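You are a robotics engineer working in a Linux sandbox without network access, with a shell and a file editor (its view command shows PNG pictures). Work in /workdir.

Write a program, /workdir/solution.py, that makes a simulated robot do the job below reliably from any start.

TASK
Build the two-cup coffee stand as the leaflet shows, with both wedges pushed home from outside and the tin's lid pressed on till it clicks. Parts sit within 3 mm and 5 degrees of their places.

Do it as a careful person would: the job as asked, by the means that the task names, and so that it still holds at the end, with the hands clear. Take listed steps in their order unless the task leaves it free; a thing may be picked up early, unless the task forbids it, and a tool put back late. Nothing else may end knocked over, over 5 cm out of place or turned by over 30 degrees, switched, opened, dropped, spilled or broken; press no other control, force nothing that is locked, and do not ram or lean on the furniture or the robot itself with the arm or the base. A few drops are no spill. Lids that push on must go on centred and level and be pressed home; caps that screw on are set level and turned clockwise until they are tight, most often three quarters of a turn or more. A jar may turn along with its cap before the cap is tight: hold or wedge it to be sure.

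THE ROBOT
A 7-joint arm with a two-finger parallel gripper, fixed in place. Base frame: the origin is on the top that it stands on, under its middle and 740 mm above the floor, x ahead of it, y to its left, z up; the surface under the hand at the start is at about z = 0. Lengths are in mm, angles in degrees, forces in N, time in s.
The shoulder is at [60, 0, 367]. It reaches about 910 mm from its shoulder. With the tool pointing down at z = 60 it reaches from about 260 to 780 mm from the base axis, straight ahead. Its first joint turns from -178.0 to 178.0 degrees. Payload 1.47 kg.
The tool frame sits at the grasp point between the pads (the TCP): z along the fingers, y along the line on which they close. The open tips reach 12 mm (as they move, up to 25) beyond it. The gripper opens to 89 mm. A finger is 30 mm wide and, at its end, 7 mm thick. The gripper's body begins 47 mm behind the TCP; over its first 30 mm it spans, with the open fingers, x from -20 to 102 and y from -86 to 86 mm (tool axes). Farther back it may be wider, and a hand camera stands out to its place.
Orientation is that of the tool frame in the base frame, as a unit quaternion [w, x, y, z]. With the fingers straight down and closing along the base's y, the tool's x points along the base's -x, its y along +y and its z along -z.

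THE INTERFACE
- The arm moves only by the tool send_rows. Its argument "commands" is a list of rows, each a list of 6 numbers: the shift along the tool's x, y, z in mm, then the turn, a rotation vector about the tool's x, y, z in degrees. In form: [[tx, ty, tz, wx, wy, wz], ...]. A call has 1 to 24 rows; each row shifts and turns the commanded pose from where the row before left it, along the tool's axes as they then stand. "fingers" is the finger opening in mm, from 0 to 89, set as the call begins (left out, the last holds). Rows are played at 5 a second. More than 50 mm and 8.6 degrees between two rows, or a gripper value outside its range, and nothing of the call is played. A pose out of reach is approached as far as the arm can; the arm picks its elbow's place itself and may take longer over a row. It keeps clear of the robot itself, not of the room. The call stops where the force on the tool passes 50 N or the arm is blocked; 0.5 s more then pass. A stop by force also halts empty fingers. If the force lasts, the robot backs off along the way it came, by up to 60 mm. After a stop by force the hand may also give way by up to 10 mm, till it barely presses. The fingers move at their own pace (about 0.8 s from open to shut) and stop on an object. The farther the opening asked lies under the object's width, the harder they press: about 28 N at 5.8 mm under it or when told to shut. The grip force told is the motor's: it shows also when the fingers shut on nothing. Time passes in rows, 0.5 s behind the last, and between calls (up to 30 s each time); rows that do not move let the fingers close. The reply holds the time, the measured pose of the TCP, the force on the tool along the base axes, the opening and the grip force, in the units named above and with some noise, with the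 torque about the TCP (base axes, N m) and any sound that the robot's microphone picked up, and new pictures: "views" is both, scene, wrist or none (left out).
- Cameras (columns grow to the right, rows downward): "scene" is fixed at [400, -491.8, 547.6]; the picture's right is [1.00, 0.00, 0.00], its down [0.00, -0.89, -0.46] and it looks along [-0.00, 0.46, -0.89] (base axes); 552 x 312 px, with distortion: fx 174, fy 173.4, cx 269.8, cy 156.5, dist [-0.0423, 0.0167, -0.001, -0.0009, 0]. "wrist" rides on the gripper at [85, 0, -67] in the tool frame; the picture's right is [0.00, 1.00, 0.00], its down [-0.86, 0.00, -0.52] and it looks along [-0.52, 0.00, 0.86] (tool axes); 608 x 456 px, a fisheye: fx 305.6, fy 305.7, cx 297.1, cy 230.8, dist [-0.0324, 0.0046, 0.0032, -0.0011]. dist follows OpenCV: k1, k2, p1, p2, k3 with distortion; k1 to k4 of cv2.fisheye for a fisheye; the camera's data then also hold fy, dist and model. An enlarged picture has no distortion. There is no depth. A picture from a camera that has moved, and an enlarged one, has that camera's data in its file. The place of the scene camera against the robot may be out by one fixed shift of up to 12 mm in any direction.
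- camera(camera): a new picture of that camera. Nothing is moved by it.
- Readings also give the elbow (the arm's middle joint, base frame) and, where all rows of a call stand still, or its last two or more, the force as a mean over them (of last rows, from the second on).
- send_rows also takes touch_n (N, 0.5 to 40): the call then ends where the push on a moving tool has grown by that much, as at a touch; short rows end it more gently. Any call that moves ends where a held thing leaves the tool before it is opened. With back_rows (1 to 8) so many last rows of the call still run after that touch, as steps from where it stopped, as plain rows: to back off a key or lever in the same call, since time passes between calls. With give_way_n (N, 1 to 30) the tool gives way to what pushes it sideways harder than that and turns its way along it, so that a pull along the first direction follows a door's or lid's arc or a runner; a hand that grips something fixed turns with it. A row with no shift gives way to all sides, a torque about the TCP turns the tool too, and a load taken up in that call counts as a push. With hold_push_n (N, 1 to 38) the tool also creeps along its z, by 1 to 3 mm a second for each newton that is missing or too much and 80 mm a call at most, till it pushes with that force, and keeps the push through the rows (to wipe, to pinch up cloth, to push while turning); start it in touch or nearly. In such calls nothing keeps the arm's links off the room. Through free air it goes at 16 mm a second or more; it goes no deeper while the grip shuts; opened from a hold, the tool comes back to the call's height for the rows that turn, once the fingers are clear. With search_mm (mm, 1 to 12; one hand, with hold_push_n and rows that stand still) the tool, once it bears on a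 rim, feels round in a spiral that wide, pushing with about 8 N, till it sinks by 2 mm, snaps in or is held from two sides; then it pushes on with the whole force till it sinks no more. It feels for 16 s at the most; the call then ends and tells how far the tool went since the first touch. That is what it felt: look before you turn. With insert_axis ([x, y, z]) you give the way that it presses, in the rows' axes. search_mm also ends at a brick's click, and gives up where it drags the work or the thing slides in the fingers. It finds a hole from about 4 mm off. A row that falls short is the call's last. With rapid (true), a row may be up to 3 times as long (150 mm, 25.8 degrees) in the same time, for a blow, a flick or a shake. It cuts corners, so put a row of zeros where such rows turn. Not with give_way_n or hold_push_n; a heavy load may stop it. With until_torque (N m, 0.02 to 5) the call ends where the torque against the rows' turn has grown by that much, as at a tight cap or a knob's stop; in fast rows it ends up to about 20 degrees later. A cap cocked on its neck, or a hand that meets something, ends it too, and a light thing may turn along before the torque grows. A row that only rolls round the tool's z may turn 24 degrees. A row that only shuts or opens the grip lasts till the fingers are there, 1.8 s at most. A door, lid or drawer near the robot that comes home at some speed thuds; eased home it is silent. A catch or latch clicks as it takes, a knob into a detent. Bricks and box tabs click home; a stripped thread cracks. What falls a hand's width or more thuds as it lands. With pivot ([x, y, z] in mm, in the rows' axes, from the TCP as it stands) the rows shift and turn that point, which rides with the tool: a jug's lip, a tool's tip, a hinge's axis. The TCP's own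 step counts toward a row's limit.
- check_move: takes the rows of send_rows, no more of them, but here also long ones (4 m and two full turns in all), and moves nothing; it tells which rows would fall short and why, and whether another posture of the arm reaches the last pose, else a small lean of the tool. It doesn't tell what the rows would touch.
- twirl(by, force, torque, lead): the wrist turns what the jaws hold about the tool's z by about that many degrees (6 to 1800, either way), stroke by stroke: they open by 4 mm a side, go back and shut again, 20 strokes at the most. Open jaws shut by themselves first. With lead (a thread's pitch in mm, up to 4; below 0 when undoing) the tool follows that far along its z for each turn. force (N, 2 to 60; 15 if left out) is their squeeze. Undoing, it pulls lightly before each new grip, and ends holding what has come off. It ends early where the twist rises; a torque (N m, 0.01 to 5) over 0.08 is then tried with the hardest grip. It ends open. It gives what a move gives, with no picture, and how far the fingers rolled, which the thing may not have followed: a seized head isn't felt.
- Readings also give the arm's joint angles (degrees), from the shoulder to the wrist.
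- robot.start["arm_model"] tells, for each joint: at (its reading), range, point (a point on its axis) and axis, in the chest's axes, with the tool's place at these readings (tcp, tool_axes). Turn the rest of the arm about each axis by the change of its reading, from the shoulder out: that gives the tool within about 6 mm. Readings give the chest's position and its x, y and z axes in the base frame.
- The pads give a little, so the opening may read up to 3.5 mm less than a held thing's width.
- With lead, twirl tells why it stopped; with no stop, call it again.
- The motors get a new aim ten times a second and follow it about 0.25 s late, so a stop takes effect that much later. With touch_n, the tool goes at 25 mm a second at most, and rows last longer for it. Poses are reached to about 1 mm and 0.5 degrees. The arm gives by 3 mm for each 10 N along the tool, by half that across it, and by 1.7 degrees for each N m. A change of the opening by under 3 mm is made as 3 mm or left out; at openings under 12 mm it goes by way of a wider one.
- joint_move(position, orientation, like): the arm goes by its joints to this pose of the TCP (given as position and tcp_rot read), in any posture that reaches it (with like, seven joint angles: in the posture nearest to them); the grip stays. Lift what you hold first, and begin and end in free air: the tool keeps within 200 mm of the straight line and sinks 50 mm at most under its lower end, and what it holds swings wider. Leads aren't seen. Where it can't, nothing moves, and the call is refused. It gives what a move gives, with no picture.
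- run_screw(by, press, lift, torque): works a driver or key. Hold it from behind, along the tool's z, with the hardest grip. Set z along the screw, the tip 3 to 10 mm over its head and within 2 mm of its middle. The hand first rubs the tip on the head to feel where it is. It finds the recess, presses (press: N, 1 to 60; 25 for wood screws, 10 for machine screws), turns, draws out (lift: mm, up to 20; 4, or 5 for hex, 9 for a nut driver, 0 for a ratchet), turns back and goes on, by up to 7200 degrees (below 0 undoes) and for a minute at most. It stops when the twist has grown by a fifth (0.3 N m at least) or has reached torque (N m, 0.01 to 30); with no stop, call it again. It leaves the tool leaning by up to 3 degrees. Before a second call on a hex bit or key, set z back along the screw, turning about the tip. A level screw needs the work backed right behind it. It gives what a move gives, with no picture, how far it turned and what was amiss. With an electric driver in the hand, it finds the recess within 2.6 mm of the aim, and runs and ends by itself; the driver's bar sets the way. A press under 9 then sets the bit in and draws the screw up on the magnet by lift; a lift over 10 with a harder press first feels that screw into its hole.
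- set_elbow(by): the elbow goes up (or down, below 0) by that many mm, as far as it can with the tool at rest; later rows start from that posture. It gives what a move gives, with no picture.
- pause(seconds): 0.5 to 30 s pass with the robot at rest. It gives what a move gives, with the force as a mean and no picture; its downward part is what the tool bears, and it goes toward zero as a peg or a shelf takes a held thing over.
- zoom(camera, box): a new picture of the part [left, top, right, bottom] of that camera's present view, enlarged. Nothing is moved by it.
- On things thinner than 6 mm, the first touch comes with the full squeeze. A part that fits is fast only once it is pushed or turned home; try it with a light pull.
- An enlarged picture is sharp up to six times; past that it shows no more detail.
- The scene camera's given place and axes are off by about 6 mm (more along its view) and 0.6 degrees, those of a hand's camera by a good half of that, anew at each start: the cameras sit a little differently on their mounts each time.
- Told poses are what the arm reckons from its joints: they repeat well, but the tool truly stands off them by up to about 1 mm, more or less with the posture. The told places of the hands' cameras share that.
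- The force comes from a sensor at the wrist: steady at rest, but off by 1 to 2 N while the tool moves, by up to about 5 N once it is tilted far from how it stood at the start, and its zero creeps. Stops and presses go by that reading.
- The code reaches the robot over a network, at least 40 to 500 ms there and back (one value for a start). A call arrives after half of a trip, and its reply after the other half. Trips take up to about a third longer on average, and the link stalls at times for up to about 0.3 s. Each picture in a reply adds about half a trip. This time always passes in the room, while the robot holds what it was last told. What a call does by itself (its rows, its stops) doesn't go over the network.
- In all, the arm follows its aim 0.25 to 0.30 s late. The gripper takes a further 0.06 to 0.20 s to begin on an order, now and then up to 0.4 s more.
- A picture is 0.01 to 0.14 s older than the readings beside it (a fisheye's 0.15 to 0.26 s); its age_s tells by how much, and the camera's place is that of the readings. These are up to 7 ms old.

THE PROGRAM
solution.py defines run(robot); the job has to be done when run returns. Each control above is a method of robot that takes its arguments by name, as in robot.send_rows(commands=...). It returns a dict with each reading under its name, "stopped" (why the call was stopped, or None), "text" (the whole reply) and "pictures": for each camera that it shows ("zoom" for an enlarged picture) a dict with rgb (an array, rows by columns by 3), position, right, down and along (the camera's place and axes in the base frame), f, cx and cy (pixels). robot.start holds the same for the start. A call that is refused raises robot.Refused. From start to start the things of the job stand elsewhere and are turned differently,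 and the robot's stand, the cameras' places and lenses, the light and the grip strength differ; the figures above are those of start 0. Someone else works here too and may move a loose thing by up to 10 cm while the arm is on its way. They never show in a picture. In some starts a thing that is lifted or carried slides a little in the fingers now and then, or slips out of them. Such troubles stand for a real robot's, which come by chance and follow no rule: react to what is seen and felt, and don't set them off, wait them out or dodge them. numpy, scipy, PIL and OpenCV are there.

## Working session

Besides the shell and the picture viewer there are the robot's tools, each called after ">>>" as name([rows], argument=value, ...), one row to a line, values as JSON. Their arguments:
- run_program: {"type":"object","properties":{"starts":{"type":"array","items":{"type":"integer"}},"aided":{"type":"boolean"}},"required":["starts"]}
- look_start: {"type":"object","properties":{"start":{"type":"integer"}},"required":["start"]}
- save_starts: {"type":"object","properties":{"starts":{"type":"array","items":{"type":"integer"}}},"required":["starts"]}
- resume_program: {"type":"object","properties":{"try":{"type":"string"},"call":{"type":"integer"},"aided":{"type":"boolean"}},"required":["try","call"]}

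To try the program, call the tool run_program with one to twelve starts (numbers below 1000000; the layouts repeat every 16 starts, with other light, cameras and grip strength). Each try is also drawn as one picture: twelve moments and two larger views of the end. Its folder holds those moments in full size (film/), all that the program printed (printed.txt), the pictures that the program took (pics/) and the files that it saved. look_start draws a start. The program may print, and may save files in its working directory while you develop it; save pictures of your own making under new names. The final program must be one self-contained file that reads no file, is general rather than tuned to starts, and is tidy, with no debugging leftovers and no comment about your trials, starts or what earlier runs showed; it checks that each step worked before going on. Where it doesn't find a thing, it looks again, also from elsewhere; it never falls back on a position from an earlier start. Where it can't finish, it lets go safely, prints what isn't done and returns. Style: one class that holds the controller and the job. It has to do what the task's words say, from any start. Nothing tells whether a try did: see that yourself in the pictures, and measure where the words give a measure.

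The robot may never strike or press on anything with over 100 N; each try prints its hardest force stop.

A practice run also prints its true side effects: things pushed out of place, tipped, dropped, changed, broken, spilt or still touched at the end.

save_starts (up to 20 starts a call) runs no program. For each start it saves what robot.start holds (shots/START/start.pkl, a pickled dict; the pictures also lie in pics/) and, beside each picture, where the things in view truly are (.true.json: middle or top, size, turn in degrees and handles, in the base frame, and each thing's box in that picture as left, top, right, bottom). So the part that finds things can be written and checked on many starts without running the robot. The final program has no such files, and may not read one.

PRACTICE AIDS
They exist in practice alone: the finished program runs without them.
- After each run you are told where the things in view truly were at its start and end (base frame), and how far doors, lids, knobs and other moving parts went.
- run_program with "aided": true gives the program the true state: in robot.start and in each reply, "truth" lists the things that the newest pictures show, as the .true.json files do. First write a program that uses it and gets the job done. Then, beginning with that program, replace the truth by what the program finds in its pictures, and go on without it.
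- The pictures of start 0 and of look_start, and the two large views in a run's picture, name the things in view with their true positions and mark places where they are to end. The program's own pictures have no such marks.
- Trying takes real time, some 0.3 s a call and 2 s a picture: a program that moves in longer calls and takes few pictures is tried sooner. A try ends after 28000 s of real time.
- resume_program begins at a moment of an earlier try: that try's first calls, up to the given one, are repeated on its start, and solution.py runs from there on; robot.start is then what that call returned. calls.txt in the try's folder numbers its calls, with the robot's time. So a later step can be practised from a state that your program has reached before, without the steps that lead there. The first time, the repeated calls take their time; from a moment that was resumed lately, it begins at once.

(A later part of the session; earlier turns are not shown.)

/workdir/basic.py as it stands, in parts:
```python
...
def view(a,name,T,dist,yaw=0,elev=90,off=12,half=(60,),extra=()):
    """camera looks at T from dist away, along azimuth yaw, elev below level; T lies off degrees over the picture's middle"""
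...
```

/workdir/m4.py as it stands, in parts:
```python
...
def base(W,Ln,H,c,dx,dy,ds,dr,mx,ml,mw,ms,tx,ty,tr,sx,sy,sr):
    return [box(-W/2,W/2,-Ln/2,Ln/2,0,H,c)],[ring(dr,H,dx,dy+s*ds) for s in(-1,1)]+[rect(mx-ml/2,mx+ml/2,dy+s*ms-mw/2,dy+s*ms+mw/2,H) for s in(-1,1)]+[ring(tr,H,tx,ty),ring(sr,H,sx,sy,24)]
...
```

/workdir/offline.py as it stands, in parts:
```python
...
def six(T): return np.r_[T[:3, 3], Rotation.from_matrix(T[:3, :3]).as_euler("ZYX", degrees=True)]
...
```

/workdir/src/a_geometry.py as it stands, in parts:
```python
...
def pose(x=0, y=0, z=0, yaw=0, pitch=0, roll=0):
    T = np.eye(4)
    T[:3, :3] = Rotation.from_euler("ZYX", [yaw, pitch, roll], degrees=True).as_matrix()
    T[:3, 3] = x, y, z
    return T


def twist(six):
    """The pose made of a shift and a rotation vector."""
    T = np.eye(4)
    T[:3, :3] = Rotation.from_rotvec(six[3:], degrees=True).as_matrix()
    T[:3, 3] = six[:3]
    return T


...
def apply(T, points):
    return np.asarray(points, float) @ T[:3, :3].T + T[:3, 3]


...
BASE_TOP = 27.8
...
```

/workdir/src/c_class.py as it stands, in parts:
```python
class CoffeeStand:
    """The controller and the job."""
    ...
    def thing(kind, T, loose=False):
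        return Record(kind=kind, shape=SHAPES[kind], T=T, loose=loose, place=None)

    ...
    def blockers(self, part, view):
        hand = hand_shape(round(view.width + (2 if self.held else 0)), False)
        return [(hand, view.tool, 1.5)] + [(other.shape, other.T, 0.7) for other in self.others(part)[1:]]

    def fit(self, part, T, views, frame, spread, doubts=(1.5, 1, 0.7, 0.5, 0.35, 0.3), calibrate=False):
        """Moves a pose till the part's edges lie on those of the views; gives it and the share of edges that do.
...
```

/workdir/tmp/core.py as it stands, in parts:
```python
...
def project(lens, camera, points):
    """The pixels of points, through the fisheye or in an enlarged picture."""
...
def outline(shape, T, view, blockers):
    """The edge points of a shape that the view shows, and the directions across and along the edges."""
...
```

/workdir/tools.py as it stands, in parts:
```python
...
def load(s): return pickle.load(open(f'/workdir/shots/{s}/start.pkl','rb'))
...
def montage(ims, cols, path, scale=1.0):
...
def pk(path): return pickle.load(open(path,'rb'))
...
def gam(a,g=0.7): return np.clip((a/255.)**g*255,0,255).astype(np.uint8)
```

>>> run_program(starts=[1,2,3,4,5,6,7,8,9,10,11,12], aided=true)

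```text
start 1: the program ran to its end; ended at 46 s after 32 calls; force stops 0; side effects: none; picture: runs/025_start1/film.png
truly, at the start (base frame, mm): drip dish middle [321.0, -502.0, 8.0], turned -84.0 degrees; enamel cup middle [95.0, -457.0, 29.0], turned -95.0 degrees; stand upright middle [440.0, 195.0, 116.0], turned -90.0 degrees; locking wedge middle [150.0, -154.0, 12.0], turned -82.0 degrees; brass collar middle [113.0, -679.0, 11.0], turned -62.0 degrees; flannel coffee sock middle [433.0, -542.0, 72.0], turned -90.0 degrees; drip dish middle [324.0, -641.0, 8.0], turned -82.0 degrees; enamel cup middle [222.0, -508.0, 29.0], turned -97.0 degrees; stand upright middle [440.0, 130.0, 116.0], turned -90.0 degrees; locking wedge middle [196.0, -317.0, 12.0], turned 74.0 degrees; brass collar middle [225.0, -610.0, 11.0], turned -79.0 degrees; flannel coffee sock middle [433.0, -628.0, 72.0], turned -90.0 degrees; name rail middle [375.0, 95.0, 36.0], turned -90.0 degrees; stand top board middle [200.0, 83.0, 7.0], turned -81.0 degrees; painted crest middle [445.0, 55.0, 42.0], turned -90.0 degrees; wooden coffee scoop middle [448.0, -17.0, 62.0], turned -90.0 degrees
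truly, at the end (base frame, mm): drip dish middle [321.0, -502.0, 8.0], turned -84.0 degrees; enamel cup middle [95.0, -457.0, 29.0], turned -95.0 degrees; stand upright middle [440.0, 195.0, 116.0], turned -90.0 degrees; locking wedge middle [150.0, -154.0, 12.0], turned -82.0 degrees; brass collar middle [113.0, -679.0, 11.0], turned -62.0 degrees; flannel coffee sock middle [433.0, -542.0, 72.0], turned -90.0 degrees; drip dish middle [324.0, -641.0, 8.0], turned -82.0 degrees; enamel cup middle [222.0, -508.0, 29.0], turned -97.0 degrees; stand upright middle [440.0, 130.0, 116.0], turned -90.0 degrees; locking wedge middle [196.0, -317.0, 12.0], turned 74.0 degrees; brass collar middle [225.0, -610.0, 11.0], turned -79.0 degrees; flannel coffee sock middle [433.0, -628.0, 72.0], turned -90.0 degrees; name rail middle [375.0, 95.0, 36.0], turned -90.0 degrees; stand top board middle [200.0, 83.0, 7.0], turned -81.0 degrees; painted crest middle [445.0, 55.0, 42.0], turned -90.0 degrees; wooden coffee scoop middle [448.0, -17.0, 62.0], turned -90.0 degrees
[]
 cal [-0.32 -1.08  1.24 -0.52 -0.54 -0.01] [ 315.81 -250.11   27.62   -0.08   -0.     -0.  ] 0.83
   REFUSED joint_move it found no way there; nothing moved [ 182. -204.  285.] [-59. -48.  -0. 162.   0.  66. -53.]
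== end: call 32 t 45.4 cpu 3

start 2: the program ran to its end; ended at 44 s after 32 calls; force stops 0; side effects: none; picture: runs/025_start2/film.png
truly, at the start (base frame, mm): drip dish middle [293.0, -504.0, 8.0], turned -81.0 degrees; enamel cup middle [82.0, -439.0, 29.0], turned -86.0 degrees; stand upright middle [440.0, 195.0, 116.0], turned -90.0 degrees; locking wedge middle [88.0, -182.0, 12.0], turned -57.0 degrees; brass collar middle [157.0, -723.0, 11.0], turned -81.0 degrees; flannel coffee sock middle [433.0, -542.0, 72.0], turned -90.0 degrees; drip dish middle [300.0, -629.0, 8.0], turned -81.0 degrees; enamel cup middle [141.0, -593.0, 29.0], turned -113.0 degrees; stand upright middle [440.0, 130.0, 116.0], turned -90.0 degrees; locking wedge middle [200.0, -306.0, 12.0], turned 86.0 degrees; brass collar middle [270.0, -722.0, 11.0], turned -87.0 degrees; flannel coffee sock middle [433.0, -628.0, 72.0], turned -90.0 degrees; name rail middle [375.0, 95.0, 36.0], turned -90.0 degrees; stand top board middle [206.0, 70.0, 7.0], turned -92.0 degrees; painted crest middle [445.0, 55.0, 42.0], turned -90.0 degrees; wooden coffee scoop middle [448.0, -17.0, 62.0], turned -90.0 degrees
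truly, at the end (base frame, mm): drip dish middle [293.0, -504.0, 8.0], turned -81.0 degrees; enamel cup middle [82.0, -439.0, 29.0], turned -86.0 degrees; stand upright middle [440.0, 195.0, 116.0], turned -90.0 degrees; locking wedge middle [88.0, -182.0, 12.0], turned -57.0 degrees; brass collar middle [157.0, -723.0, 11.0], turned -81.0 degrees; flannel coffee sock middle [433.0, -542.0, 72.0], turned -90.0 degrees; drip dish middle [300.0, -629.0, 8.0], turned -81.0 degrees; enamel cup middle [141.0, -593.0, 29.0], turned -113.0 degrees; stand upright middle [440.0, 130.0, 116.0], turned -90.0 degrees; locking wedge middle [200.0, -306.0, 12.0], turned 86.0 degrees; brass collar middle [270.0, -722.0, 11.0], turned -87.0 degrees; flannel coffee sock middle [433.0, -628.0, 72.0], turned -90.0 degrees; name rail middle [375.0, 95.0, 36.0], turned -90.0 degrees; stand top board middle [206.0, 70.0, 7.0], turned -92.0 degrees; painted crest middle [445.0, 55.0, 42.0], turned -90.0 degrees; wooden coffee scoop middle [448.0, -17.0, 62.0], turned -90.0 degrees
[]
 cal [ 2.84  1.08  0.71 -0.02  0.22  0.14] [ 313.93 -250.19   27.95   -0.48    0.      0.  ] 0.95
   REFUSED joint_move it found no way there; nothing moved [ 182. -204.  285.] [-59. -48.  -0. 162.  -0.  66. -53.]
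== end: call 32 t 43.9 cpu 3

start 3: the program ran to its end; ended at 41 s after 32 calls; force stops 0; side effects: none; picture: runs/025_start3/film.png
truly, at the start (base frame, mm): drip dish middle [300.0, -479.0, 8.0], turned -98.0 degrees; enamel cup middle [88.0, -462.0, 29.0], turned -67.0 degrees; stand upright middle [440.0, 195.0, 116.0], turned -90.0 degrees; locking wedge middle [123.0, -173.0, 12.0], turned -68.0 degrees; brass collar middle [233.0, -695.0, 11.0], turned -86.0 degrees; flannel coffee sock middle [433.0, -542.0, 72.0], turned -90.0 degrees; drip dish middle [251.0, -589.0, 8.0], turned -106.0 degrees; enamel cup middle [121.0, -567.0, 29.0], turned -98.0 degrees; stand upright middle [440.0, 130.0, 116.0], turned -90.0 degrees; locking wedge middle [186.0, -195.0, 12.0], turned 61.0 degrees; brass collar middle [375.0, -719.0, 11.0], turned -104.0 degrees; flannel coffee sock middle [433.0, -628.0, 72.0], turned -90.0 degrees; name rail middle [375.0, 95.0, 36.0], turned -90.0 degrees; stand top board middle [234.0, 112.0, 7.0], turned -105.0 degrees; painted crest middle [445.0, 55.0, 42.0], turned -90.0 degrees; wooden coffee scoop middle [448.0, -17.0, 62.0], turned -90.0 degrees
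truly, at the end (base frame, mm): drip dish middle [300.0, -479.0, 8.0], turned -98.0 degrees; enamel cup middle [88.0, -462.0, 29.0], turned -67.0 degrees; stand upright middle [440.0, 195.0, 116.0], turned -90.0 degrees; locking wedge middle [123.0, -173.0, 12.0], turned -68.0 degrees; brass collar middle [233.0, -695.0, 11.0], turned -86.0 degrees; flannel coffee sock middle [433.0, -542.0, 72.0], turned -90.0 degrees; drip dish middle [251.0, -589.0, 8.0], turned -106.0 degrees; enamel cup middle [121.0, -567.0, 29.0], turned -98.0 degrees; stand upright middle [440.0, 130.0, 116.0], turned -90.0 degrees; locking wedge middle [186.0, -195.0, 12.0], turned 61.0 degrees; brass collar middle [375.0, -719.0, 11.0], turned -104.0 degrees; flannel coffee sock middle [433.0, -628.0, 72.0], turned -90.0 degrees; name rail middle [375.0, 95.0, 36.0], turned -90.0 degrees; stand top board middle [234.0, 112.0, 7.0], turned -105.0 degrees; painted crest middle [445.0, 55.0, 42.0], turned -90.0 degrees; wooden coffee scoop middle [448.0, -17.0, 62.0], turned -90.0 degrees
[]
 cal [ 0.01 -1.59 -3.46  0.16  0.1   0.48] [ 314.4  -249.92   27.55   -0.45   -0.     -0.  ] 0.79
   REFUSED joint_move it found no way there; nothing moved [ 182. -203.  285.] [-59. -48.   0. 162.   0.  66. -53.]
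== end: call 32 t 40.4 cpu 3

start 4: the program ran to its end; ended at 46 s after 32 calls; force stops 0; side effects: none; picture: runs/025_start4/film.png
truly, at the start (base frame, mm): drip dish middle [292.0, -509.0, 8.0], turned -89.0 degrees; enamel cup middle [161.0, -476.0, 29.0], turned -110.0 degrees; stand upright middle [440.0, 195.0, 116.0], turned -90.0 degrees; locking wedge middle [131.0, -173.0, 12.0], turned -73.0 degrees; brass collar middle [214.0, -725.0, 11.0], turned -113.0 degrees; flannel coffee sock middle [433.0, -542.0, 72.0], turned -90.0 degrees; drip dish middle [307.0, -600.0, 8.0], turned -97.0 degrees; enamel cup middle [180.0, -594.0, 29.0], turned -81.0 degrees; stand upright middle [440.0, 130.0, 116.0], turned -90.0 degrees; locking wedge middle [183.0, -182.0, 12.0], turned 108.0 degrees; brass collar middle [312.0, -721.0, 11.0], turned -102.0 degrees; flannel coffee sock middle [433.0, -628.0, 72.0], turned -90.0 degrees; name rail middle [375.0, 95.0, 36.0], turned -90.0 degrees; stand top board middle [241.0, 97.0, 7.0], turned -86.0 degrees; painted crest middle [445.0, 55.0, 42.0], turned -90.0 degrees; wooden coffee scoop middle [448.0, -17.0, 62.0], turned -90.0 degrees
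truly, at the end (base frame, mm): drip dish middle [292.0, -509.0, 8.0], turned -89.0 degrees; enamel cup middle [161.0, -476.0, 29.0], turned -110.0 degrees; stand upright middle [440.0, 195.0, 116.0], turned -90.0 degrees; locking wedge middle [131.0, -173.0, 12.0], turned -73.0 degrees; brass collar middle [214.0, -725.0, 11.0], turned -113.0 degrees; flannel coffee sock middle [433.0, -542.0, 72.0], turned -90.0 degrees; drip dish middle [307.0, -600.0, 8.0], turned -97.0 degrees; enamel cup middle [180.0, -594.0, 29.0], turned -81.0 degrees; stand upright middle [440.0, 130.0, 116.0], turned -90.0 degrees; locking wedge middle [183.0, -182.0, 12.0], turned 108.0 degrees; brass collar middle [312.0, -721.0, 11.0], turned -102.0 degrees; flannel coffee sock middle [433.0, -628.0, 72.0], turned -90.0 degrees; name rail middle [375.0, 95.0, 36.0], turned -90.0 degrees; stand top board middle [241.0, 97.0, 7.0], turned -86.0 degrees; painted crest middle [445.0, 55.0, 42.0], turned -90.0 degrees; wooden coffee scoop middle [448.0, -17.0, 62.0], turned -90.0 degrees
[]
 cal [-2.3  -0.03  2.81 -0.11 -0.24  0.3 ] [ 315.03 -250.72   27.86   -0.29   -0.     -0.  ] 0.92
   REFUSED joint_move it found no way there; nothing moved [ 182. -204.  285.] [-59. -48.   0. 162.   0.  66. -53.]
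== end: call 32 t 45.1 cpu 3

start 5: the program ran to its end; ended at 42 s after 32 calls; force stops 0; side effects: none; picture: runs/025_start5/film.png
truly, at the start (base frame, mm): drip dish middle [314.0, -381.0, 8.0], turned -102.0 degrees; enamel cup middle [172.0, -382.0, 29.0], turned -75.0 degrees; stand upright middle [440.0, 295.0, 116.0], turned -90.0 degrees; locking wedge middle [181.0, -31.0, 12.0], turned -86.0 degrees; brass collar middle [229.0, -626.0, 11.0], turned -103.0 degrees; flannel coffee sock middle [433.0, -442.0, 72.0], turned -90.0 degrees; drip dish middle [279.0, -478.0, 8.0], turned -88.0 degrees; enamel cup middle [129.0, -475.0, 29.0], turned -102.0 degrees; stand upright middle [440.0, 230.0, 116.0], turned -90.0 degrees; locking wedge middle [219.0, -174.0, 12.0], turned 89.0 degrees; brass collar middle [330.0, -613.0, 11.0], turned -111.0 degrees; flannel coffee sock middle [433.0, -528.0, 72.0], turned -90.0 degrees; name rail middle [375.0, 195.0, 36.0], turned -90.0 degrees; stand top board middle [217.0, 198.0, 7.0], turned -115.0 degrees; painted crest middle [445.0, 155.0, 42.0], turned -90.0 degrees; wooden coffee scoop middle [448.0, 83.0, 62.0], turned -90.0 degrees
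truly, at the end (base frame, mm): drip dish middle [314.0, -381.0, 8.0], turned -102.0 degrees; enamel cup middle [172.0, -382.0, 29.0], turned -75.0 degrees; stand upright middle [440.0, 295.0, 116.0], turned -90.0 degrees; locking wedge middle [181.0, -31.0, 12.0], turned -86.0 degrees; brass collar middle [229.0, -626.0, 11.0], turned -103.0 degrees; drip dish middle [279.0, -478.0, 8.0], turned -88.0 degrees; enamel cup middle [129.0, -475.0, 29.0], turned -102.0 degrees; stand upright middle [440.0, 230.0, 116.0], turned -90.0 degrees; locking wedge middle [219.0, -174.0, 12.0], turned 89.0 degrees; brass collar middle [330.0, -613.0, 11.0], turned -111.0 degrees; name rail middle [375.0, 195.0, 36.0], turned -90.0 degrees; stand top board middle [217.0, 198.0, 7.0], turned -115.0 degrees; painted crest middle [445.0, 155.0, 42.0], turned -90.0 degrees; wooden coffee scoop middle [448.0, 83.0, 62.0], turned -90.0 degrees; small coffee tin middle [188.0, -286.0, 31.0], turned -69.0 degrees; coffee tin lid middle [158.0, -186.0, 14.0], turned -126.0 degrees
[]
 cal [ 4.53  1.04 -1.13  0.13 -0.07  0.  ] [ 315.65 -150.     27.76   -0.21   -0.     -0.  ] 0.86
   REFUSED joint_move it found no way there; nothing moved [ 182. -204.  285.] [-59. -48.  -0. 162.  -0.  66. -53.]
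== end: call 32 t 42.1 cpu 3

start 6: the program ran to its end; ended at 39 s after 32 calls; force stops 0; side effects: none; picture: runs/025_start6/film.png
truly, at the start (base frame, mm): drip dish middle [288.0, -476.0, 8.0], turned -95.0 degrees; enamel cup middle [179.0, -472.0, 29.0], turned -117.0 degrees; stand upright middle [440.0, 195.0, 116.0], turned -90.0 degrees; locking wedge middle [212.0, -118.0, 12.0], turned -92.0 degrees; brass collar middle [221.0, -719.0, 11.0], turned -117.0 degrees; flannel coffee sock middle [433.0, -542.0, 72.0], turned -90.0 degrees; drip dish middle [266.0, -607.0, 8.0], turned -76.0 degrees; enamel cup middle [163.0, -602.0, 29.0], turned -73.0 degrees; stand upright middle [440.0, 130.0, 116.0], turned -90.0 degrees; locking wedge middle [136.0, -248.0, 12.0], turned 98.0 degrees; brass collar middle [311.0, -712.0, 11.0], turned -81.0 degrees; flannel coffee sock middle [433.0, -628.0, 72.0], turned -90.0 degrees; name rail middle [375.0, 95.0, 36.0], turned -90.0 degrees; stand top board middle [217.0, 67.0, 7.0], turned -84.0 degrees; painted crest middle [445.0, 55.0, 42.0], turned -90.0 degrees; wooden coffee scoop middle [448.0, -17.0, 62.0], turned -90.0 degrees
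truly, at the end (base frame, mm): drip dish middle [288.0, -476.0, 8.0], turned -95.0 degrees; enamel cup middle [179.0, -472.0, 29.0], turned -117.0 degrees; stand upright middle [440.0, 195.0, 116.0], turned -90.0 degrees; locking wedge middle [212.0, -118.0, 12.0], turned -92.0 degrees; brass collar middle [221.0, -719.0, 11.0], turned -117.0 degrees; flannel coffee sock middle [433.0, -542.0, 72.0], turned -90.0 degrees; drip dish middle [266.0, -607.0, 8.0], turned -76.0 degrees; enamel cup middle [163.0, -602.0, 29.0], turned -73.0 degrees; stand upright middle [440.0, 130.0, 116.0], turned -90.0 degrees; locking wedge middle [136.0, -248.0, 12.0], turned 98.0 degrees; brass collar middle [311.0, -712.0, 11.0], turned -81.0 degrees; flannel coffee sock middle [433.0, -628.0, 72.0], turned -90.0 degrees; name rail middle [375.0, 95.0, 36.0], turned -90.0 degrees; stand top board middle [217.0, 67.0, 7.0], turned -84.0 degrees; painted crest middle [445.0, 55.0, 42.0], turned -90.0 degrees; wooden coffee scoop middle [448.0, -17.0, 62.0], turned -90.0 degrees
[]
 cal [-4.66  1.19 -4.97  0.66  0.73 -0.58] [ 316.7  -252.42   27.76    0.32    0.     -0.  ] 0.65
   REFUSED joint_move it found no way there; nothing moved [ 182. -204.  285.] [-59. -48.   0. 162.   0.  66. -53.]
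== end: call 32 t 39.1 cpu 3

start 7: the program ran to its end; ended at 40 s after 32 calls; force stops 0; side effects: none; picture: runs/025_start7/film.png
truly, at the start (base frame, mm): drip dish middle [317.0, -505.0, 8.0], turned -87.0 degrees; enamel cup middle [171.0, -470.0, 29.0], turned -78.0 degrees; stand upright middle [440.0, 195.0, 116.0], turned -90.0 degrees; locking wedge middle [158.0, -212.0, 12.0], turned -89.0 degrees; brass collar middle [226.0, -627.0, 11.0], turned -115.0 degrees; flannel coffee sock middle [433.0, -542.0, 72.0], turned -90.0 degrees; drip dish middle [322.0, -629.0, 8.0], turned -82.0 degrees; enamel cup middle [122.0, -613.0, 29.0], turned -84.0 degrees; stand upright middle [440.0, 130.0, 116.0], turned -90.0 degrees; locking wedge middle [188.0, -171.0, 12.0], turned 90.0 degrees; brass collar middle [309.0, -738.0, 11.0], turned -63.0 degrees; flannel coffee sock middle [433.0, -628.0, 72.0], turned -90.0 degrees; name rail middle [375.0, 95.0, 36.0], turned -90.0 degrees; stand top board middle [220.0, 80.0, 7.0], turned -107.0 degrees; painted crest middle [445.0, 55.0, 42.0], turned -90.0 degrees; wooden coffee scoop middle [448.0, -17.0, 62.0], turned -90.0 degrees
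truly, at the end (base frame, mm): drip dish middle [317.0, -505.0, 8.0], turned -87.0 degrees; enamel cup middle [171.0, -470.0, 29.0], turned -78.0 degrees; stand upright middle [440.0, 195.0, 116.0], turned -90.0 degrees; locking wedge middle [158.0, -212.0, 12.0], turned -89.0 degrees; brass collar middle [226.0, -627.0, 11.0], turned -115.0 degrees; flannel coffee sock middle [433.0, -542.0, 72.0], turned -90.0 degrees; drip dish middle [322.0, -629.0, 8.0], turned -82.0 degrees; enamel cup middle [122.0, -613.0, 29.0], turned -84.0 degrees; stand upright middle [440.0, 130.0, 116.0], turned -90.0 degrees; locking wedge middle [188.0, -171.0, 12.0], turned 90.0 degrees; brass collar middle [309.0, -738.0, 11.0], turned -63.0 degrees; flannel coffee sock middle [433.0, -628.0, 72.0], turned -90.0 degrees; name rail middle [375.0, 95.0, 36.0], turned -90.0 degrees; stand top board middle [220.0, 80.0, 7.0], turned -107.0 degrees; painted crest middle [445.0, 55.0, 42.0], turned -90.0 degrees; wooden coffee scoop middle [448.0, -17.0, 62.0], turned -90.0 degrees
[]
 cal [ 0.29 -3.07  0.84  0.17  0.26  0.46] [ 313.97 -249.41   27.72   -0.44   -0.      0.  ] 0.86
   REFUSED joint_move it found no way there; nothing moved [ 182. -204.  285.] [-59. -48.   0. 162.   0.  66. -53.]
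== end: call 32 t 39.6 cpu 3

start 8: the program ran to its end; ended at 38 s after 32 calls; force stops 0; side effects: none; picture: runs/025_start8/film.png
truly, at the start (base frame, mm): drip dish middle [291.0, -500.0, 8.0], turned -86.0 degrees; enamel cup middle [141.0, -500.0, 29.0], turned -102.0 degrees; stand upright middle [440.0, 195.0, 116.0], turned -90.0 degrees; locking wedge middle [189.0, -60.0, 12.0], turned -67.0 degrees; brass collar middle [203.0, -713.0, 11.0], turned -114.0 degrees; flannel coffee sock middle [433.0, -542.0, 72.0], turned -90.0 degrees; drip dish middle [317.0, -592.0, 8.0], turned -86.0 degrees; enamel cup middle [127.0, -603.0, 29.0], turned -98.0 degrees; stand upright middle [440.0, 130.0, 116.0], turned -90.0 degrees; locking wedge middle [192.0, -181.0, 12.0], turned 76.0 degrees; brass collar middle [323.0, -685.0, 11.0], turned -112.0 degrees; flannel coffee sock middle [433.0, -628.0, 72.0], turned -90.0 degrees; name rail middle [375.0, 95.0, 36.0], turned -90.0 degrees; stand top board middle [255.0, 139.0, 7.0], turned -100.0 degrees; painted crest middle [445.0, 55.0, 42.0], turned -90.0 degrees; wooden coffee scoop middle [448.0, -17.0, 62.0], turned -90.0 degrees
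truly, at the end (base frame, mm): drip dish middle [291.0, -500.0, 8.0], turned -86.0 degrees; enamel cup middle [141.0, -500.0, 29.0], turned -102.0 degrees; stand upright middle [440.0, 195.0, 116.0], turned -90.0 degrees; locking wedge middle [189.0, -60.0, 12.0], turned -67.0 degrees; brass collar middle [203.0, -713.0, 11.0], turned -114.0 degrees; flannel coffee sock middle [433.0, -542.0, 72.0], turned -90.0 degrees; drip dish middle [317.0, -592.0, 8.0], turned -86.0 degrees; enamel cup middle [127.0, -603.0, 29.0], turned -98.0 degrees; stand upright middle [440.0, 130.0, 116.0], turned -90.0 degrees; locking wedge middle [192.0, -181.0, 12.0], turned 76.0 degrees; brass collar middle [323.0, -685.0, 11.0], turned -112.0 degrees; flannel coffee sock middle [433.0, -628.0, 72.0], turned -90.0 degrees; name rail middle [375.0, 95.0, 36.0], turned -90.0 degrees; stand top board middle [255.0, 139.0, 7.0], turned -100.0 degrees; painted crest middle [445.0, 55.0, 42.0], turned -90.0 degrees; wooden coffee scoop middle [448.0, -17.0, 62.0], turned -90.0 degrees
[]
 cal [ 0.1   1.69 -4.03 -0.31  0.38 -0.  ] [ 315.5  -250.47   27.7     0.29   -0.     -0.  ] 0.86
   REFUSED joint_move it found no way there; nothing moved [ 182. -204.  285.] [-59. -48.  -0. 162.   0.  66. -53.]
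== end: call 32 t 38.3 cpu 3

start 9: the program ran to its end; ended at 41 s after 32 calls; force stops 0; side effects: none; picture: runs/025_start9/film.png
truly, at the start (base frame, mm): drip dish middle [327.0, -492.0, 8.0], turned -86.0 degrees; enamel cup middle [109.0, -482.0, 29.0], turned -58.0 degrees; stand upright middle [440.0, 195.0, 116.0], turned -90.0 degrees; locking wedge middle [197.0, -127.0, 12.0], turned -120.0 degrees; brass collar middle [214.0, -732.0, 11.0], turned -74.0 degrees; flannel coffee sock middle [433.0, -542.0, 72.0], turned -90.0 degrees; drip dish middle [302.0, -595.0, 8.0], turned -59.0 degrees; enamel cup middle [161.0, -575.0, 29.0], turned -85.0 degrees; stand upright middle [440.0, 130.0, 116.0], turned -90.0 degrees; locking wedge middle [188.0, -285.0, 12.0], turned 89.0 degrees; brass collar middle [321.0, -719.0, 11.0], turned -97.0 degrees; flannel coffee sock middle [433.0, -628.0, 72.0], turned -90.0 degrees; name rail middle [375.0, 95.0, 36.0], turned -90.0 degrees; stand top board middle [220.0, 111.0, 7.0], turned -72.0 degrees; painted crest middle [445.0, 55.0, 42.0], turned -90.0 degrees; wooden coffee scoop middle [448.0, -17.0, 62.0], turned -90.0 degrees
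truly, at the end (base frame, mm): drip dish middle [327.0, -492.0, 8.0], turned -86.0 degrees; enamel cup middle [109.0, -482.0, 29.0], turned -58.0 degrees; stand upright middle [440.0, 195.0, 116.0], turned -90.0 degrees; locking wedge middle [197.0, -127.0, 12.0], turned -120.0 degrees; brass collar middle [214.0, -732.0, 11.0], turned -74.0 degrees; flannel coffee sock middle [433.0, -542.0, 72.0], turned -90.0 degrees; drip dish middle [302.0, -595.0, 8.0], turned -59.0 degrees; enamel cup middle [161.0, -575.0, 29.0], turned -85.0 degrees; stand upright middle [440.0, 130.0, 116.0], turned -90.0 degrees; locking wedge middle [188.0, -285.0, 12.0], turned 89.0 degrees; brass collar middle [321.0, -719.0, 11.0], turned -97.0 degrees; flannel coffee sock middle [433.0, -628.0, 72.0], turned -90.0 degrees; name rail middle [375.0, 95.0, 36.0], turned -90.0 degrees; stand top board middle [220.0, 111.0, 7.0], turned -72.0 degrees; painted crest middle [445.0, 55.0, 42.0], turned -90.0 degrees; wooden coffee scoop middle [448.0, -17.0, 62.0], turned -90.0 degrees
[]
 cal [ 1.51 -0.01  2.62  0.18  0.12  0.41] [ 314.99 -249.87   27.67   -0.45   -0.     -0.  ] 0.86
   REFUSED joint_move it found no way there; nothing moved [ 182. -204.  285.] [-59. -48.   0. 162.   0.  66. -53.]
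== end: call 32 t 41.0 cpu 3

start 10: the program ran to its end; ended at 39 s after 32 calls; force stops 0; side effects: none; picture: runs/025_start10/film.png
truly, at the start (base frame, mm): drip dish middle [293.0, -472.0, 8.0], turned -100.0 degrees; enamel cup middle [169.0, -500.0, 29.0], turned -80.0 degrees; stand upright middle [440.0, 195.0, 116.0], turned -90.0 degrees; locking wedge middle [132.0, -154.0, 12.0], turned -68.0 degrees; brass collar middle [184.0, -715.0, 11.0], turned -68.0 degrees; flannel coffee sock middle [433.0, -542.0, 72.0], turned -90.0 degrees; drip dish middle [286.0, -611.0, 8.0], turned -87.0 degrees; enamel cup middle [126.0, -614.0, 29.0], turned -60.0 degrees; stand upright middle [440.0, 130.0, 116.0], turned -90.0 degrees; locking wedge middle [203.0, -187.0, 12.0], turned 73.0 degrees; brass collar middle [353.0, -721.0, 11.0], turned -104.0 degrees; flannel coffee sock middle [433.0, -628.0, 72.0], turned -90.0 degrees; name rail middle [375.0, 95.0, 36.0], turned -90.0 degrees; stand top board middle [250.0, 107.0, 7.0], turned -79.0 degrees; painted crest middle [445.0, 55.0, 42.0], turned -90.0 degrees; wooden coffee scoop middle [448.0, -17.0, 62.0], turned -90.0 degrees
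truly, at the end (base frame, mm): drip dish middle [293.0, -472.0, 8.0], turned -100.0 degrees; enamel cup middle [169.0, -500.0, 29.0], turned -80.0 degrees; stand upright middle [440.0, 195.0, 116.0], turned -90.0 degrees; locking wedge middle [132.0, -154.0, 12.0], turned -68.0 degrees; brass collar middle [184.0, -715.0, 11.0], turned -68.0 degrees; flannel coffee sock middle [433.0, -542.0, 72.0], turned -90.0 degrees; drip dish middle [286.0, -611.0, 8.0], turned -87.0 degrees; enamel cup middle [126.0, -614.0, 29.0], turned -60.0 degrees; stand upright middle [440.0, 130.0, 116.0], turned -90.0 degrees; locking wedge middle [203.0, -187.0, 12.0], turned 73.0 degrees; brass collar middle [353.0, -721.0, 11.0], turned -104.0 degrees; flannel coffee sock middle [433.0, -628.0, 72.0], turned -90.0 degrees; name rail middle [375.0, 95.0, 36.0], turned -90.0 degrees; stand top board middle [250.0, 107.0, 7.0], turned -79.0 degrees; painted crest middle [445.0, 55.0, 42.0], turned -90.0 degrees; wooden coffee scoop middle [448.0, -17.0, 62.0], turned -90.0 degrees
[]
 cal [-0.28  0.11  4.55 -0.19 -0.42  0.02] [ 314.82 -250.41   27.73   -0.     -0.      0.  ] 0.9
   REFUSED joint_move it found no way there; nothing moved [ 182. -204.  285.] [-59. -48.   0. 162.   0.  66. -53.]
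== end: call 32 t 39.2 cpu 3

start 11: the program ran to its end; ended at 42 s after 32 calls; force stops 0; side effects: none; picture: runs/025_start11/film.png
truly, at the start (base frame, mm): drip dish middle [299.0, -488.0, 8.0], turned -70.0 degrees; enamel cup middle [168.0, -510.0, 29.0], turned -67.0 degrees; stand upright middle [440.0, 195.0, 116.0], turned -90.0 degrees; locking wedge middle [143.0, -185.0, 12.0], turned -66.0 degrees; brass collar middle [161.0, -698.0, 11.0], turned -104.0 degrees; flannel coffee sock middle [433.0, -542.0, 72.0], turned -90.0 degrees; drip dish middle [279.0, -605.0, 8.0], turned -84.0 degrees; enamel cup middle [173.0, -605.0, 29.0], turned -110.0 degrees; stand upright middle [440.0, 130.0, 116.0], turned -90.0 degrees; locking wedge middle [205.0, -206.0, 12.0], turned 88.0 degrees; brass collar middle [311.0, -707.0, 11.0], turned -97.0 degrees; flannel coffee sock middle [433.0, -628.0, 72.0], turned -90.0 degrees; name rail middle [375.0, 95.0, 36.0], turned -90.0 degrees; stand top board middle [247.0, 101.0, 7.0], turned -83.0 degrees; painted crest middle [445.0, 55.0, 42.0], turned -90.0 degrees; wooden coffee scoop middle [448.0, -17.0, 62.0], turned -90.0 degrees
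truly, at the end (base frame, mm): drip dish middle [299.0, -488.0, 8.0], turned -70.0 degrees; enamel cup middle [168.0, -510.0, 29.0], turned -67.0 degrees; stand upright middle [440.0, 195.0, 116.0], turned -90.0 degrees; locking wedge middle [143.0, -185.0, 12.0], turned -66.0 degrees; brass collar middle [161.0, -698.0, 11.0], turned -104.0 degrees; flannel coffee sock middle [433.0, -542.0, 72.0], turned -90.0 degrees; drip dish middle [279.0, -605.0, 8.0], turned -84.0 degrees; enamel cup middle [173.0, -605.0, 29.0], turned -110.0 degrees; stand upright middle [440.0, 130.0, 116.0], turned -90.0 degrees; locking wedge middle [205.0, -206.0, 12.0], turned 88.0 degrees; brass collar middle [311.0, -707.0, 11.0], turned -97.0 degrees; flannel coffee sock middle [433.0, -628.0, 72.0], turned -90.0 degrees; name rail middle [375.0, 95.0, 36.0], turned -90.0 degrees; stand top board middle [247.0, 101.0, 7.0], turned -83.0 degrees; painted crest middle [445.0, 55.0, 42.0], turned -90.0 degrees; wooden coffee scoop middle [448.0, -17.0, 62.0], turned -90.0 degrees
[]
 cal [ 3.25  4.98  1.43 -0.11 -0.68  0.17] [ 314.82 -249.9    27.62   -0.34   -0.      0.  ] 0.82
   REFUSED joint_move it found no way there; nothing moved [ 181. -204.  285.] [-59. -48.   0. 162.   0.  66. -53.]
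== end: call 32 t 42.3 cpu 3

start 12: the program ran to its end; ended at 47 s after 32 calls; force stops 0; side effects: none; picture: runs/025_start12/film.png
truly, at the start (base frame, mm): drip dish middle [322.0, -479.0, 8.0], turned -87.0 degrees; enamel cup middle [193.0, -511.0, 29.0], turned -76.0 degrees; stand upright middle [440.0, 195.0, 116.0], turned -90.0 degrees; locking wedge middle [117.0, -148.0, 12.0], turned -112.0 degrees; brass collar middle [104.0, -691.0, 11.0], turned -70.0 degrees; flannel coffee sock middle [434.0, -542.0, 72.0], turned -90.0 degrees; drip dish middle [295.0, -574.0, 8.0], turned -100.0 degrees; enamel cup middle [148.0, -596.0, 29.0], turned -89.0 degrees; stand upright middle [440.0, 130.0, 116.0], turned -90.0 degrees; locking wedge middle [183.0, -200.0, 12.0], turned 107.0 degrees; brass collar middle [251.0, -705.0, 11.0], turned -112.0 degrees; flannel coffee sock middle [434.0, -628.0, 72.0], turned -90.0 degrees; name rail middle [375.0, 95.0, 36.0], turned -90.0 degrees; stand top board middle [219.0, 123.0, 7.0], turned -108.0 degrees; painted crest middle [445.0, 55.0, 42.0], turned -90.0 degrees; wooden coffee scoop middle [448.0, -17.0, 62.0], turned -90.0 degrees
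truly, at the end (base frame, mm): drip dish middle [322.0, -479.0, 8.0], turned -87.0 degrees; enamel cup middle [193.0, -511.0, 29.0], turned -76.0 degrees; stand upright middle [440.0, 195.0, 116.0], turned -90.0 degrees; locking wedge middle [117.0, -148.0, 12.0], turned -112.0 degrees; brass collar middle [104.0, -691.0, 11.0], turned -70.0 degrees; flannel coffee sock middle [434.0, -542.0, 72.0], turned -90.0 degrees; drip dish middle [295.0, -574.0, 8.0], turned -100.0 degrees; enamel cup middle [148.0, -596.0, 29.0], turned -89.0 degrees; stand upright middle [440.0, 130.0, 116.0], turned -90.0 degrees; locking wedge middle [183.0, -200.0, 12.0], turned 107.0 degrees; brass collar middle [251.0, -705.0, 11.0], turned -112.0 degrees; flannel coffee sock middle [434.0, -628.0, 72.0], turned -90.0 degrees; name rail middle [375.0, 95.0, 36.0], turned -90.0 degrees; stand top board middle [219.0, 123.0, 7.0], turned -108.0 degrees; painted crest middle [445.0, 55.0, 42.0], turned -90.0 degrees; wooden coffee scoop middle [448.0, -17.0, 62.0], turned -90.0 degrees
[]
 cal [-2.    4.58 -7.29  0.17  0.15 -0.01] [ 315.38 -250.58   27.83    0.24   -0.     -0.  ] 0.82
   REFUSED joint_move it found no way there; nothing moved [ 182. -204.  285.] [-59. -48.   0. 162.  -0.  66. -53.]
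== end: call 32 t 46.9 cpu 3
```

```bash
cd /workdir && python -c "
from tools import *
import glob
ims=[]
for n in (2,3,4,5,14,15,16,17,6):
    d=pk(f'runs/025_start6/v{n:03d}.pkl'); ims.append(cv2.imdecode(d['rgb'],1)[...,::-1]); print(n,d['told'][:3,3].round(),d['tool'][:3,3].round(),d['told'][:3,2].round(2), len(d['truth']))
montage(ims,3,'tmp/a.png',0.85)
"
```

```text
2 [372. 223. 353.] [300. 171. 284.] [-0.43 -0.31 -0.85] 16
3 [ 392. -159.  350.] [ 310. -120.  285.] [-0.51  0.25 -0.83] 16
4 [ 298. -398.  371.] [ 261. -337.  285.] [-0.17  0.29 -0.94] 16
5 [ 257. -562.  387.] [ 242. -520.  285.] [-0.02  0.05 -1.  ] 16
14 [ 269. -213.  354.] [ 182. -204.  284.] [-0.51  0.05 -0.86] 16
15 [ 121. -581.  356.] [ 180. -520.  285.] [ 0.35  0.35 -0.87] 16
16 [ 450. -601.  372.] [ 380. -601.  285.] [-0.32  0.   -0.95] 16
17 [422.  23. 355.] [354.  79. 285.] [-0.4   0.33 -0.86] 16
6 [ 310. -255.  357.] [ 368. -244.  262.] [ 0.19  0.04 -0.98] 16
```

View /workdir/tmp/a.png

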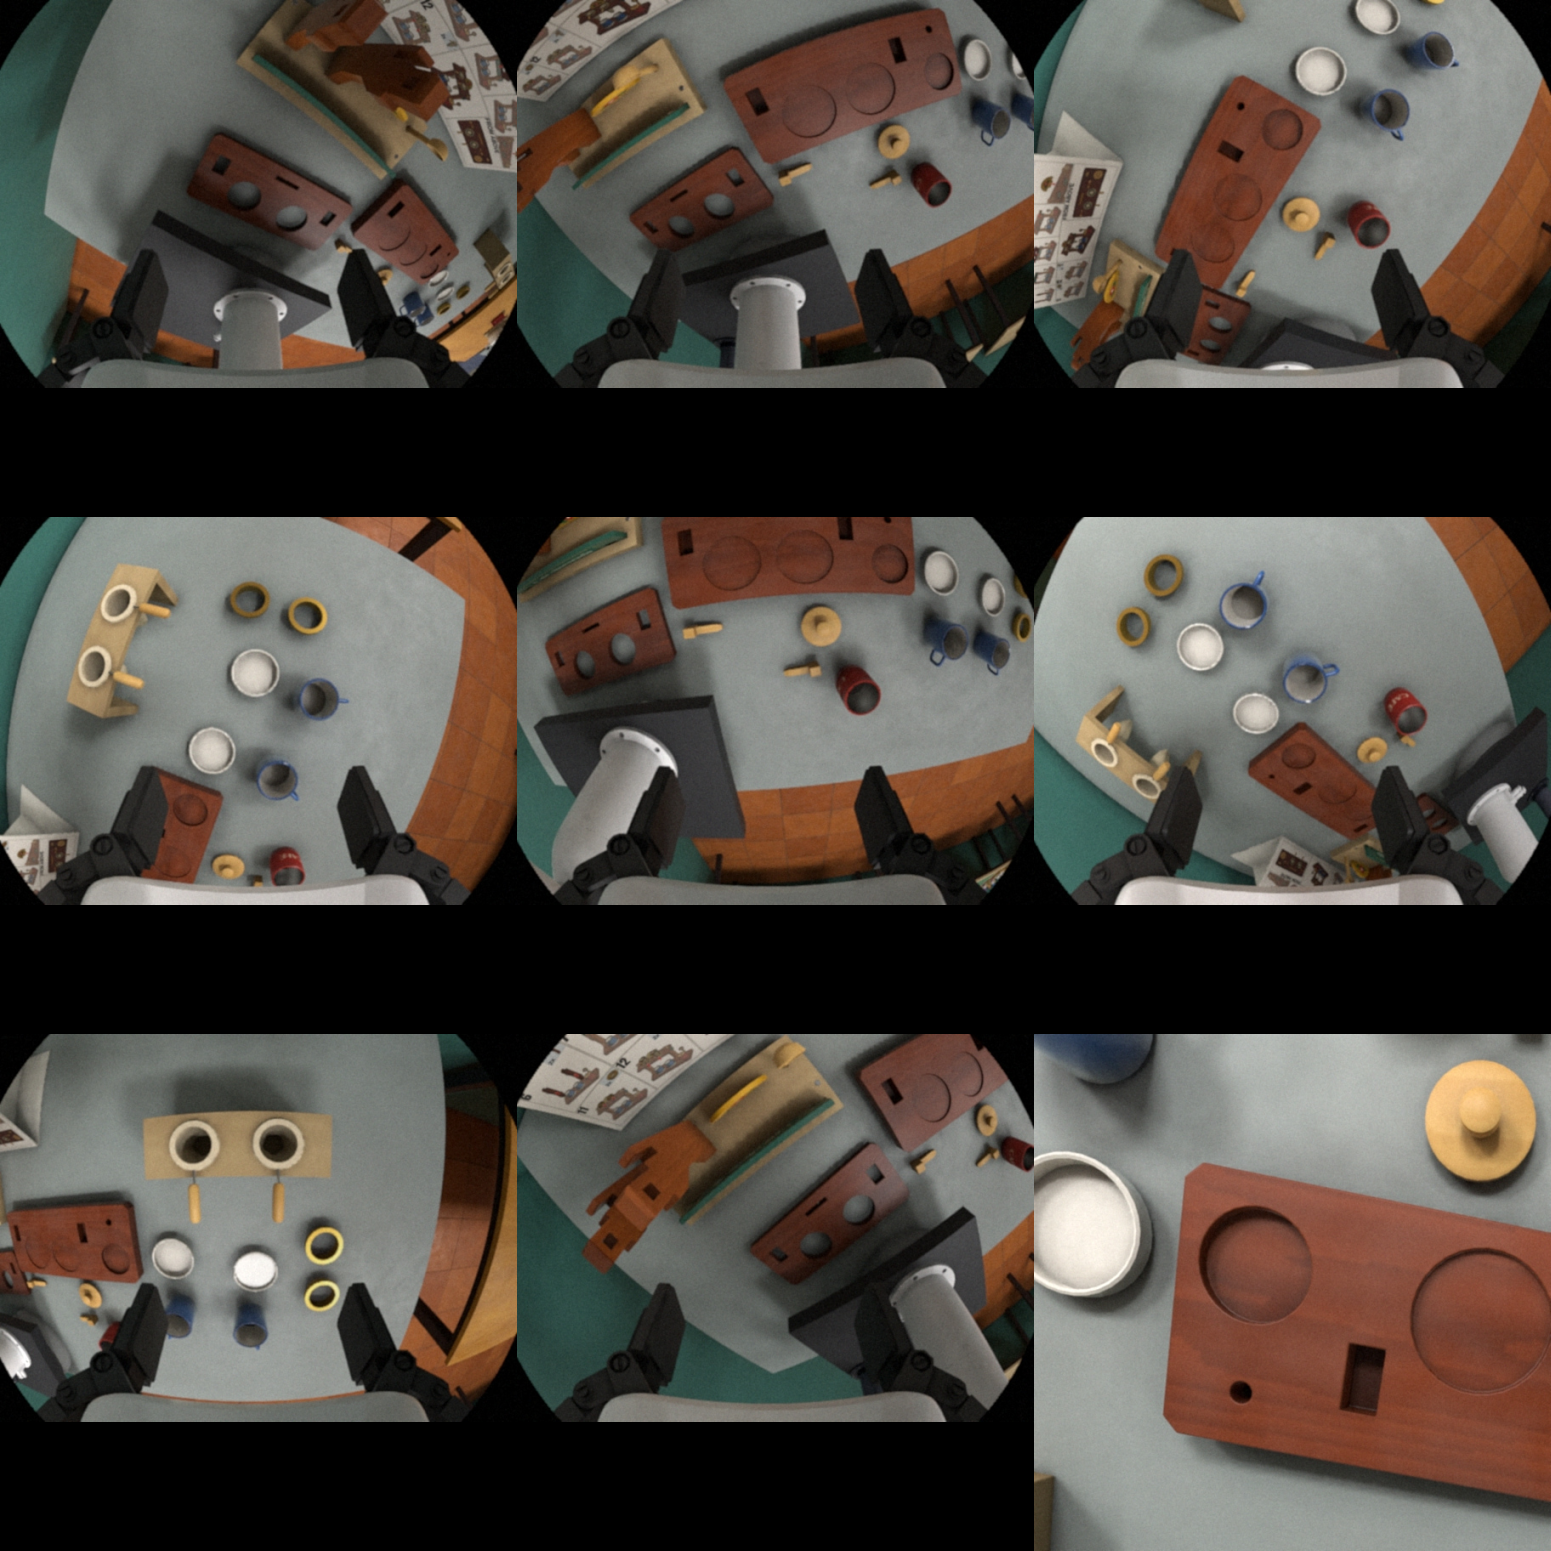

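```bash
cd /workdir && cat > off2.py <<'E'
from offline import *
def loadview(run, n, err=np.zeros(6)):
    d = tools.pk(f'{run}/v{n:03d}.pkl'); rgb = np.ascontiguousarray(cv2.imdecode(d['rgb'], 1)[..., ::-1])
    v = Record(**d); v.rgb = rgb; v.lens = dict(d['lens'], rgb=rgb); v.log = np.log(rgb.astype(np.float32) + 25)
    v.saved_camera = v.camera; v.camera = v.told @ twist(err); return v
def overlay(c, part, T, view, col=(0,255,0), im=None):
    if im is None: im = np.ascontiguousarray(tools.gam(view.rgb))
    P = outline(part.shape, T, view, c.blockers(part, view))[0]
    for uv in project(view.lens, view.camera, apply(T, P)):
        cv2.circle(im, tuple(int(x * 16) for x in uv), 11, col, -1, cv2.LINE_AA, 4)
    return im
E
cat > tmp/t1.py <<'E'
import sys; sys.path.insert(0,'/workdir')
from off2 import *
for s in range(1,13):
    run=f'runs/025_start{s}'; L=100*(s==5)
    for init in ((318,-253,1),(312,-247,-1)):
        c=CoffeeStand(Record(start=tools.load(s))); base=c.thing('base',pose(init[0],init[1]+L,BASE_TOP,init[2])); c.things.append(base)
        views=[loadview(run,n) for n in range(6,14)]
        for rep in range(2):
            base.T,share=c.fit(base,base.T,views,base.T,(20,20,.2,0,0,5),(5, 5, 4, 3, 3, 2, 2, 1.5, 1, 1, 0.7, 0.5, 0.4, 0.3, 0.3),calibrate=True)
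            print(s,c.camera_error,six(base.T)[:4],round(share,2))
    if s==6: tools.montage([overlay(c,base,base.T,v) for v in views],4,'tmp/a.png',0.75)
E
python tmp/t1.py
```

```text
1 [-0.2  -1.02  1.23 -0.51 -0.56  0.01] [ 315.82 -250.1    27.63   -0.11] 0.84
1 [-0.08 -1.24  1.29 -0.54 -0.6   0.12] [ 315.82 -250.1    27.49   -0.22] 0.84
1 [-0.14 -1.06  1.22 -0.52 -0.58  0.04] [ 315.82 -250.11   27.63   -0.14] 0.84
1 [-0.08 -1.24  1.29 -0.54 -0.6   0.12] [ 315.82 -250.1    27.48   -0.22] 0.84
2 [ 2.83  1.05  0.73 -0.03  0.23  0.13] [ 313.94 -250.18   27.95   -0.47] 0.95
2 [ 2.86  0.97  0.61 -0.05  0.22  0.12] [ 313.94 -250.18   28.06   -0.46] 0.95
2 [ 2.83  1.05  0.72 -0.03  0.23  0.13] [ 313.94 -250.18   27.95   -0.47] 0.95
2 [ 2.86  0.97  0.61 -0.05  0.22  0.12] [ 313.94 -250.18   28.06   -0.46] 0.95
3 [ 0.04 -1.64 -3.47  0.15  0.09  0.49] [ 314.41 -249.92   27.56   -0.46] 0.79
3 [ 0.11 -1.64 -3.28  0.17  0.07  0.54] [ 314.41 -249.89   27.34   -0.51] 0.8
3 [ 0.07 -1.67 -3.47  0.15  0.08  0.5 ] [ 314.42 -249.91   27.55   -0.47] 0.79
3 [ 0.12 -1.64 -3.28  0.17  0.07  0.55] [ 314.41 -249.88   27.34   -0.51] 0.8
4 [-2.29 -0.07  2.8  -0.12 -0.24  0.3 ] [ 315.03 -250.72   27.87   -0.3 ] 0.92
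4 [-2.25 -0.09  2.75 -0.12 -0.25  0.31] [ 315.04 -250.73   27.92   -0.31] 0.92
4 [-2.28 -0.08  2.8  -0.12 -0.25  0.31] [ 315.03 -250.72   27.87   -0.31] 0.92
4 [-2.25 -0.09  2.75 -0.12 -0.25  0.31] [ 315.04 -250.73   27.92   -0.31] 0.92
5 [ 4.58  1.05 -1.14  0.13 -0.08  0.01] [ 315.66 -150.     27.77   -0.23] 0.85
5 [ 4.59  1.05 -1.12  0.13 -0.08  0.02] [ 315.65 -150.     27.75   -0.24] 0.85
5 [ 4.6   1.05 -1.14  0.13 -0.08  0.02] [ 315.66 -150.     27.77   -0.24] 0.85
5 [ 4.59  1.05 -1.12  0.13 -0.08  0.02] [ 315.65 -150.     27.75   -0.24] 0.85
6 [-4.57  1.77 -4.82  0.77  0.72 -0.5 ] [ 316.62 -252.4    27.77    0.24] 0.64
6 [-1.06 -3.51 -6.37  0.25  0.4   0.29] [ 314.02 -250.04   27.69   -0.57] 0.77
6 [-1.06 -3.59 -6.36  0.24  0.4   0.3 ] [ 314.02 -250.05   27.72   -0.58] 0.77
6 [-0.99 -3.43 -6.37  0.27  0.38  0.31] [ 314.01 -250.02   27.64   -0.6 ] 0.77
7 [ 0.31 -3.09  0.85  0.17  0.26  0.46] [ 313.97 -249.4    27.72   -0.44] 0.86
7 [ 0.24 -3.04  0.92  0.18  0.27  0.45] [ 313.97 -249.39   27.66   -0.43] 0.86
7 [ 0.3  -3.11  0.85  0.16  0.26  0.46] [ 313.97 -249.4    27.72   -0.45] 0.86
7 [ 0.24 -3.04  0.92  0.18  0.27  0.45] [ 313.97 -249.39   27.66   -0.43] 0.86
8 [ 0.1   1.61 -4.03 -0.32  0.38 -0.01] [ 315.5  -250.46   27.7     0.29] 0.86
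8 [ 0.27  1.69 -3.98 -0.3   0.35  0.03] [ 315.48 -250.47   27.6     0.24] 0.87
8 [ 0.14  1.63 -4.03 -0.32  0.38  0.  ] [ 315.5  -250.47   27.7     0.28] 0.86
8 [ 0.27  1.69 -3.97 -0.3   0.35  0.03] [ 315.48 -250.47   27.6     0.24] 0.87
9 [1.48 0.06 2.65 0.19 0.13 0.38] [ 315.01 -249.87   27.68   -0.42] 0.86
9 [ 1.5  -0.02  2.73  0.18  0.12  0.43] [ 315.   -249.87   27.58   -0.47] 0.87
9 [1.49 0.04 2.65 0.18 0.13 0.39] [ 315.   -249.87   27.68   -0.43] 0.86
9 [ 1.5  -0.02  2.73  0.18  0.12  0.43] [ 315.   -249.87   27.58   -0.47] 0.87
10 [-0.25  0.07  4.56 -0.19 -0.43  0.03] [ 314.83 -250.41   27.73   -0.01] 0.89
10 [-0.35  0.04  4.64 -0.19 -0.41  0.01] [ 314.83 -250.4    27.65    0.01] 0.9
10 [-0.21  0.07  4.56 -0.19 -0.44  0.04] [ 314.83 -250.41   27.73   -0.02] 0.9
10 [-0.34  0.05  4.64 -0.19 -0.41  0.01] [ 314.83 -250.4    27.65    0.01] 0.9
11 [ 3.37  4.91  1.44 -0.12 -0.7   0.19] [ 314.83 -249.89   27.62   -0.36] 0.82
11 [ 3.43  4.91  1.57 -0.11 -0.72  0.24] [ 314.82 -249.89   27.48   -0.41] 0.82
11 [ 3.41  4.92  1.44 -0.12 -0.71  0.2 ] [ 314.83 -249.9    27.62   -0.37] 0.82
11 [ 3.43  4.91  1.57 -0.11 -0.72  0.24] [ 314.82 -249.89   27.47   -0.41] 0.82
12 [-1.95  4.56 -7.29  0.17  0.14  0.  ] [ 315.39 -250.58   27.83    0.22] 0.82
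12 [-1.91  4.53 -7.33  0.16  0.13  0.01] [ 315.39 -250.59   27.86    0.21] 0.82
12 [-1.92  4.55 -7.29  0.16  0.13  0.01] [ 315.38 -250.59   27.83    0.21] 0.82
12 [-1.91  4.53 -7.33  0.16  0.13  0.01] [ 315.39 -250.59   27.86    0.21] 0.82
```

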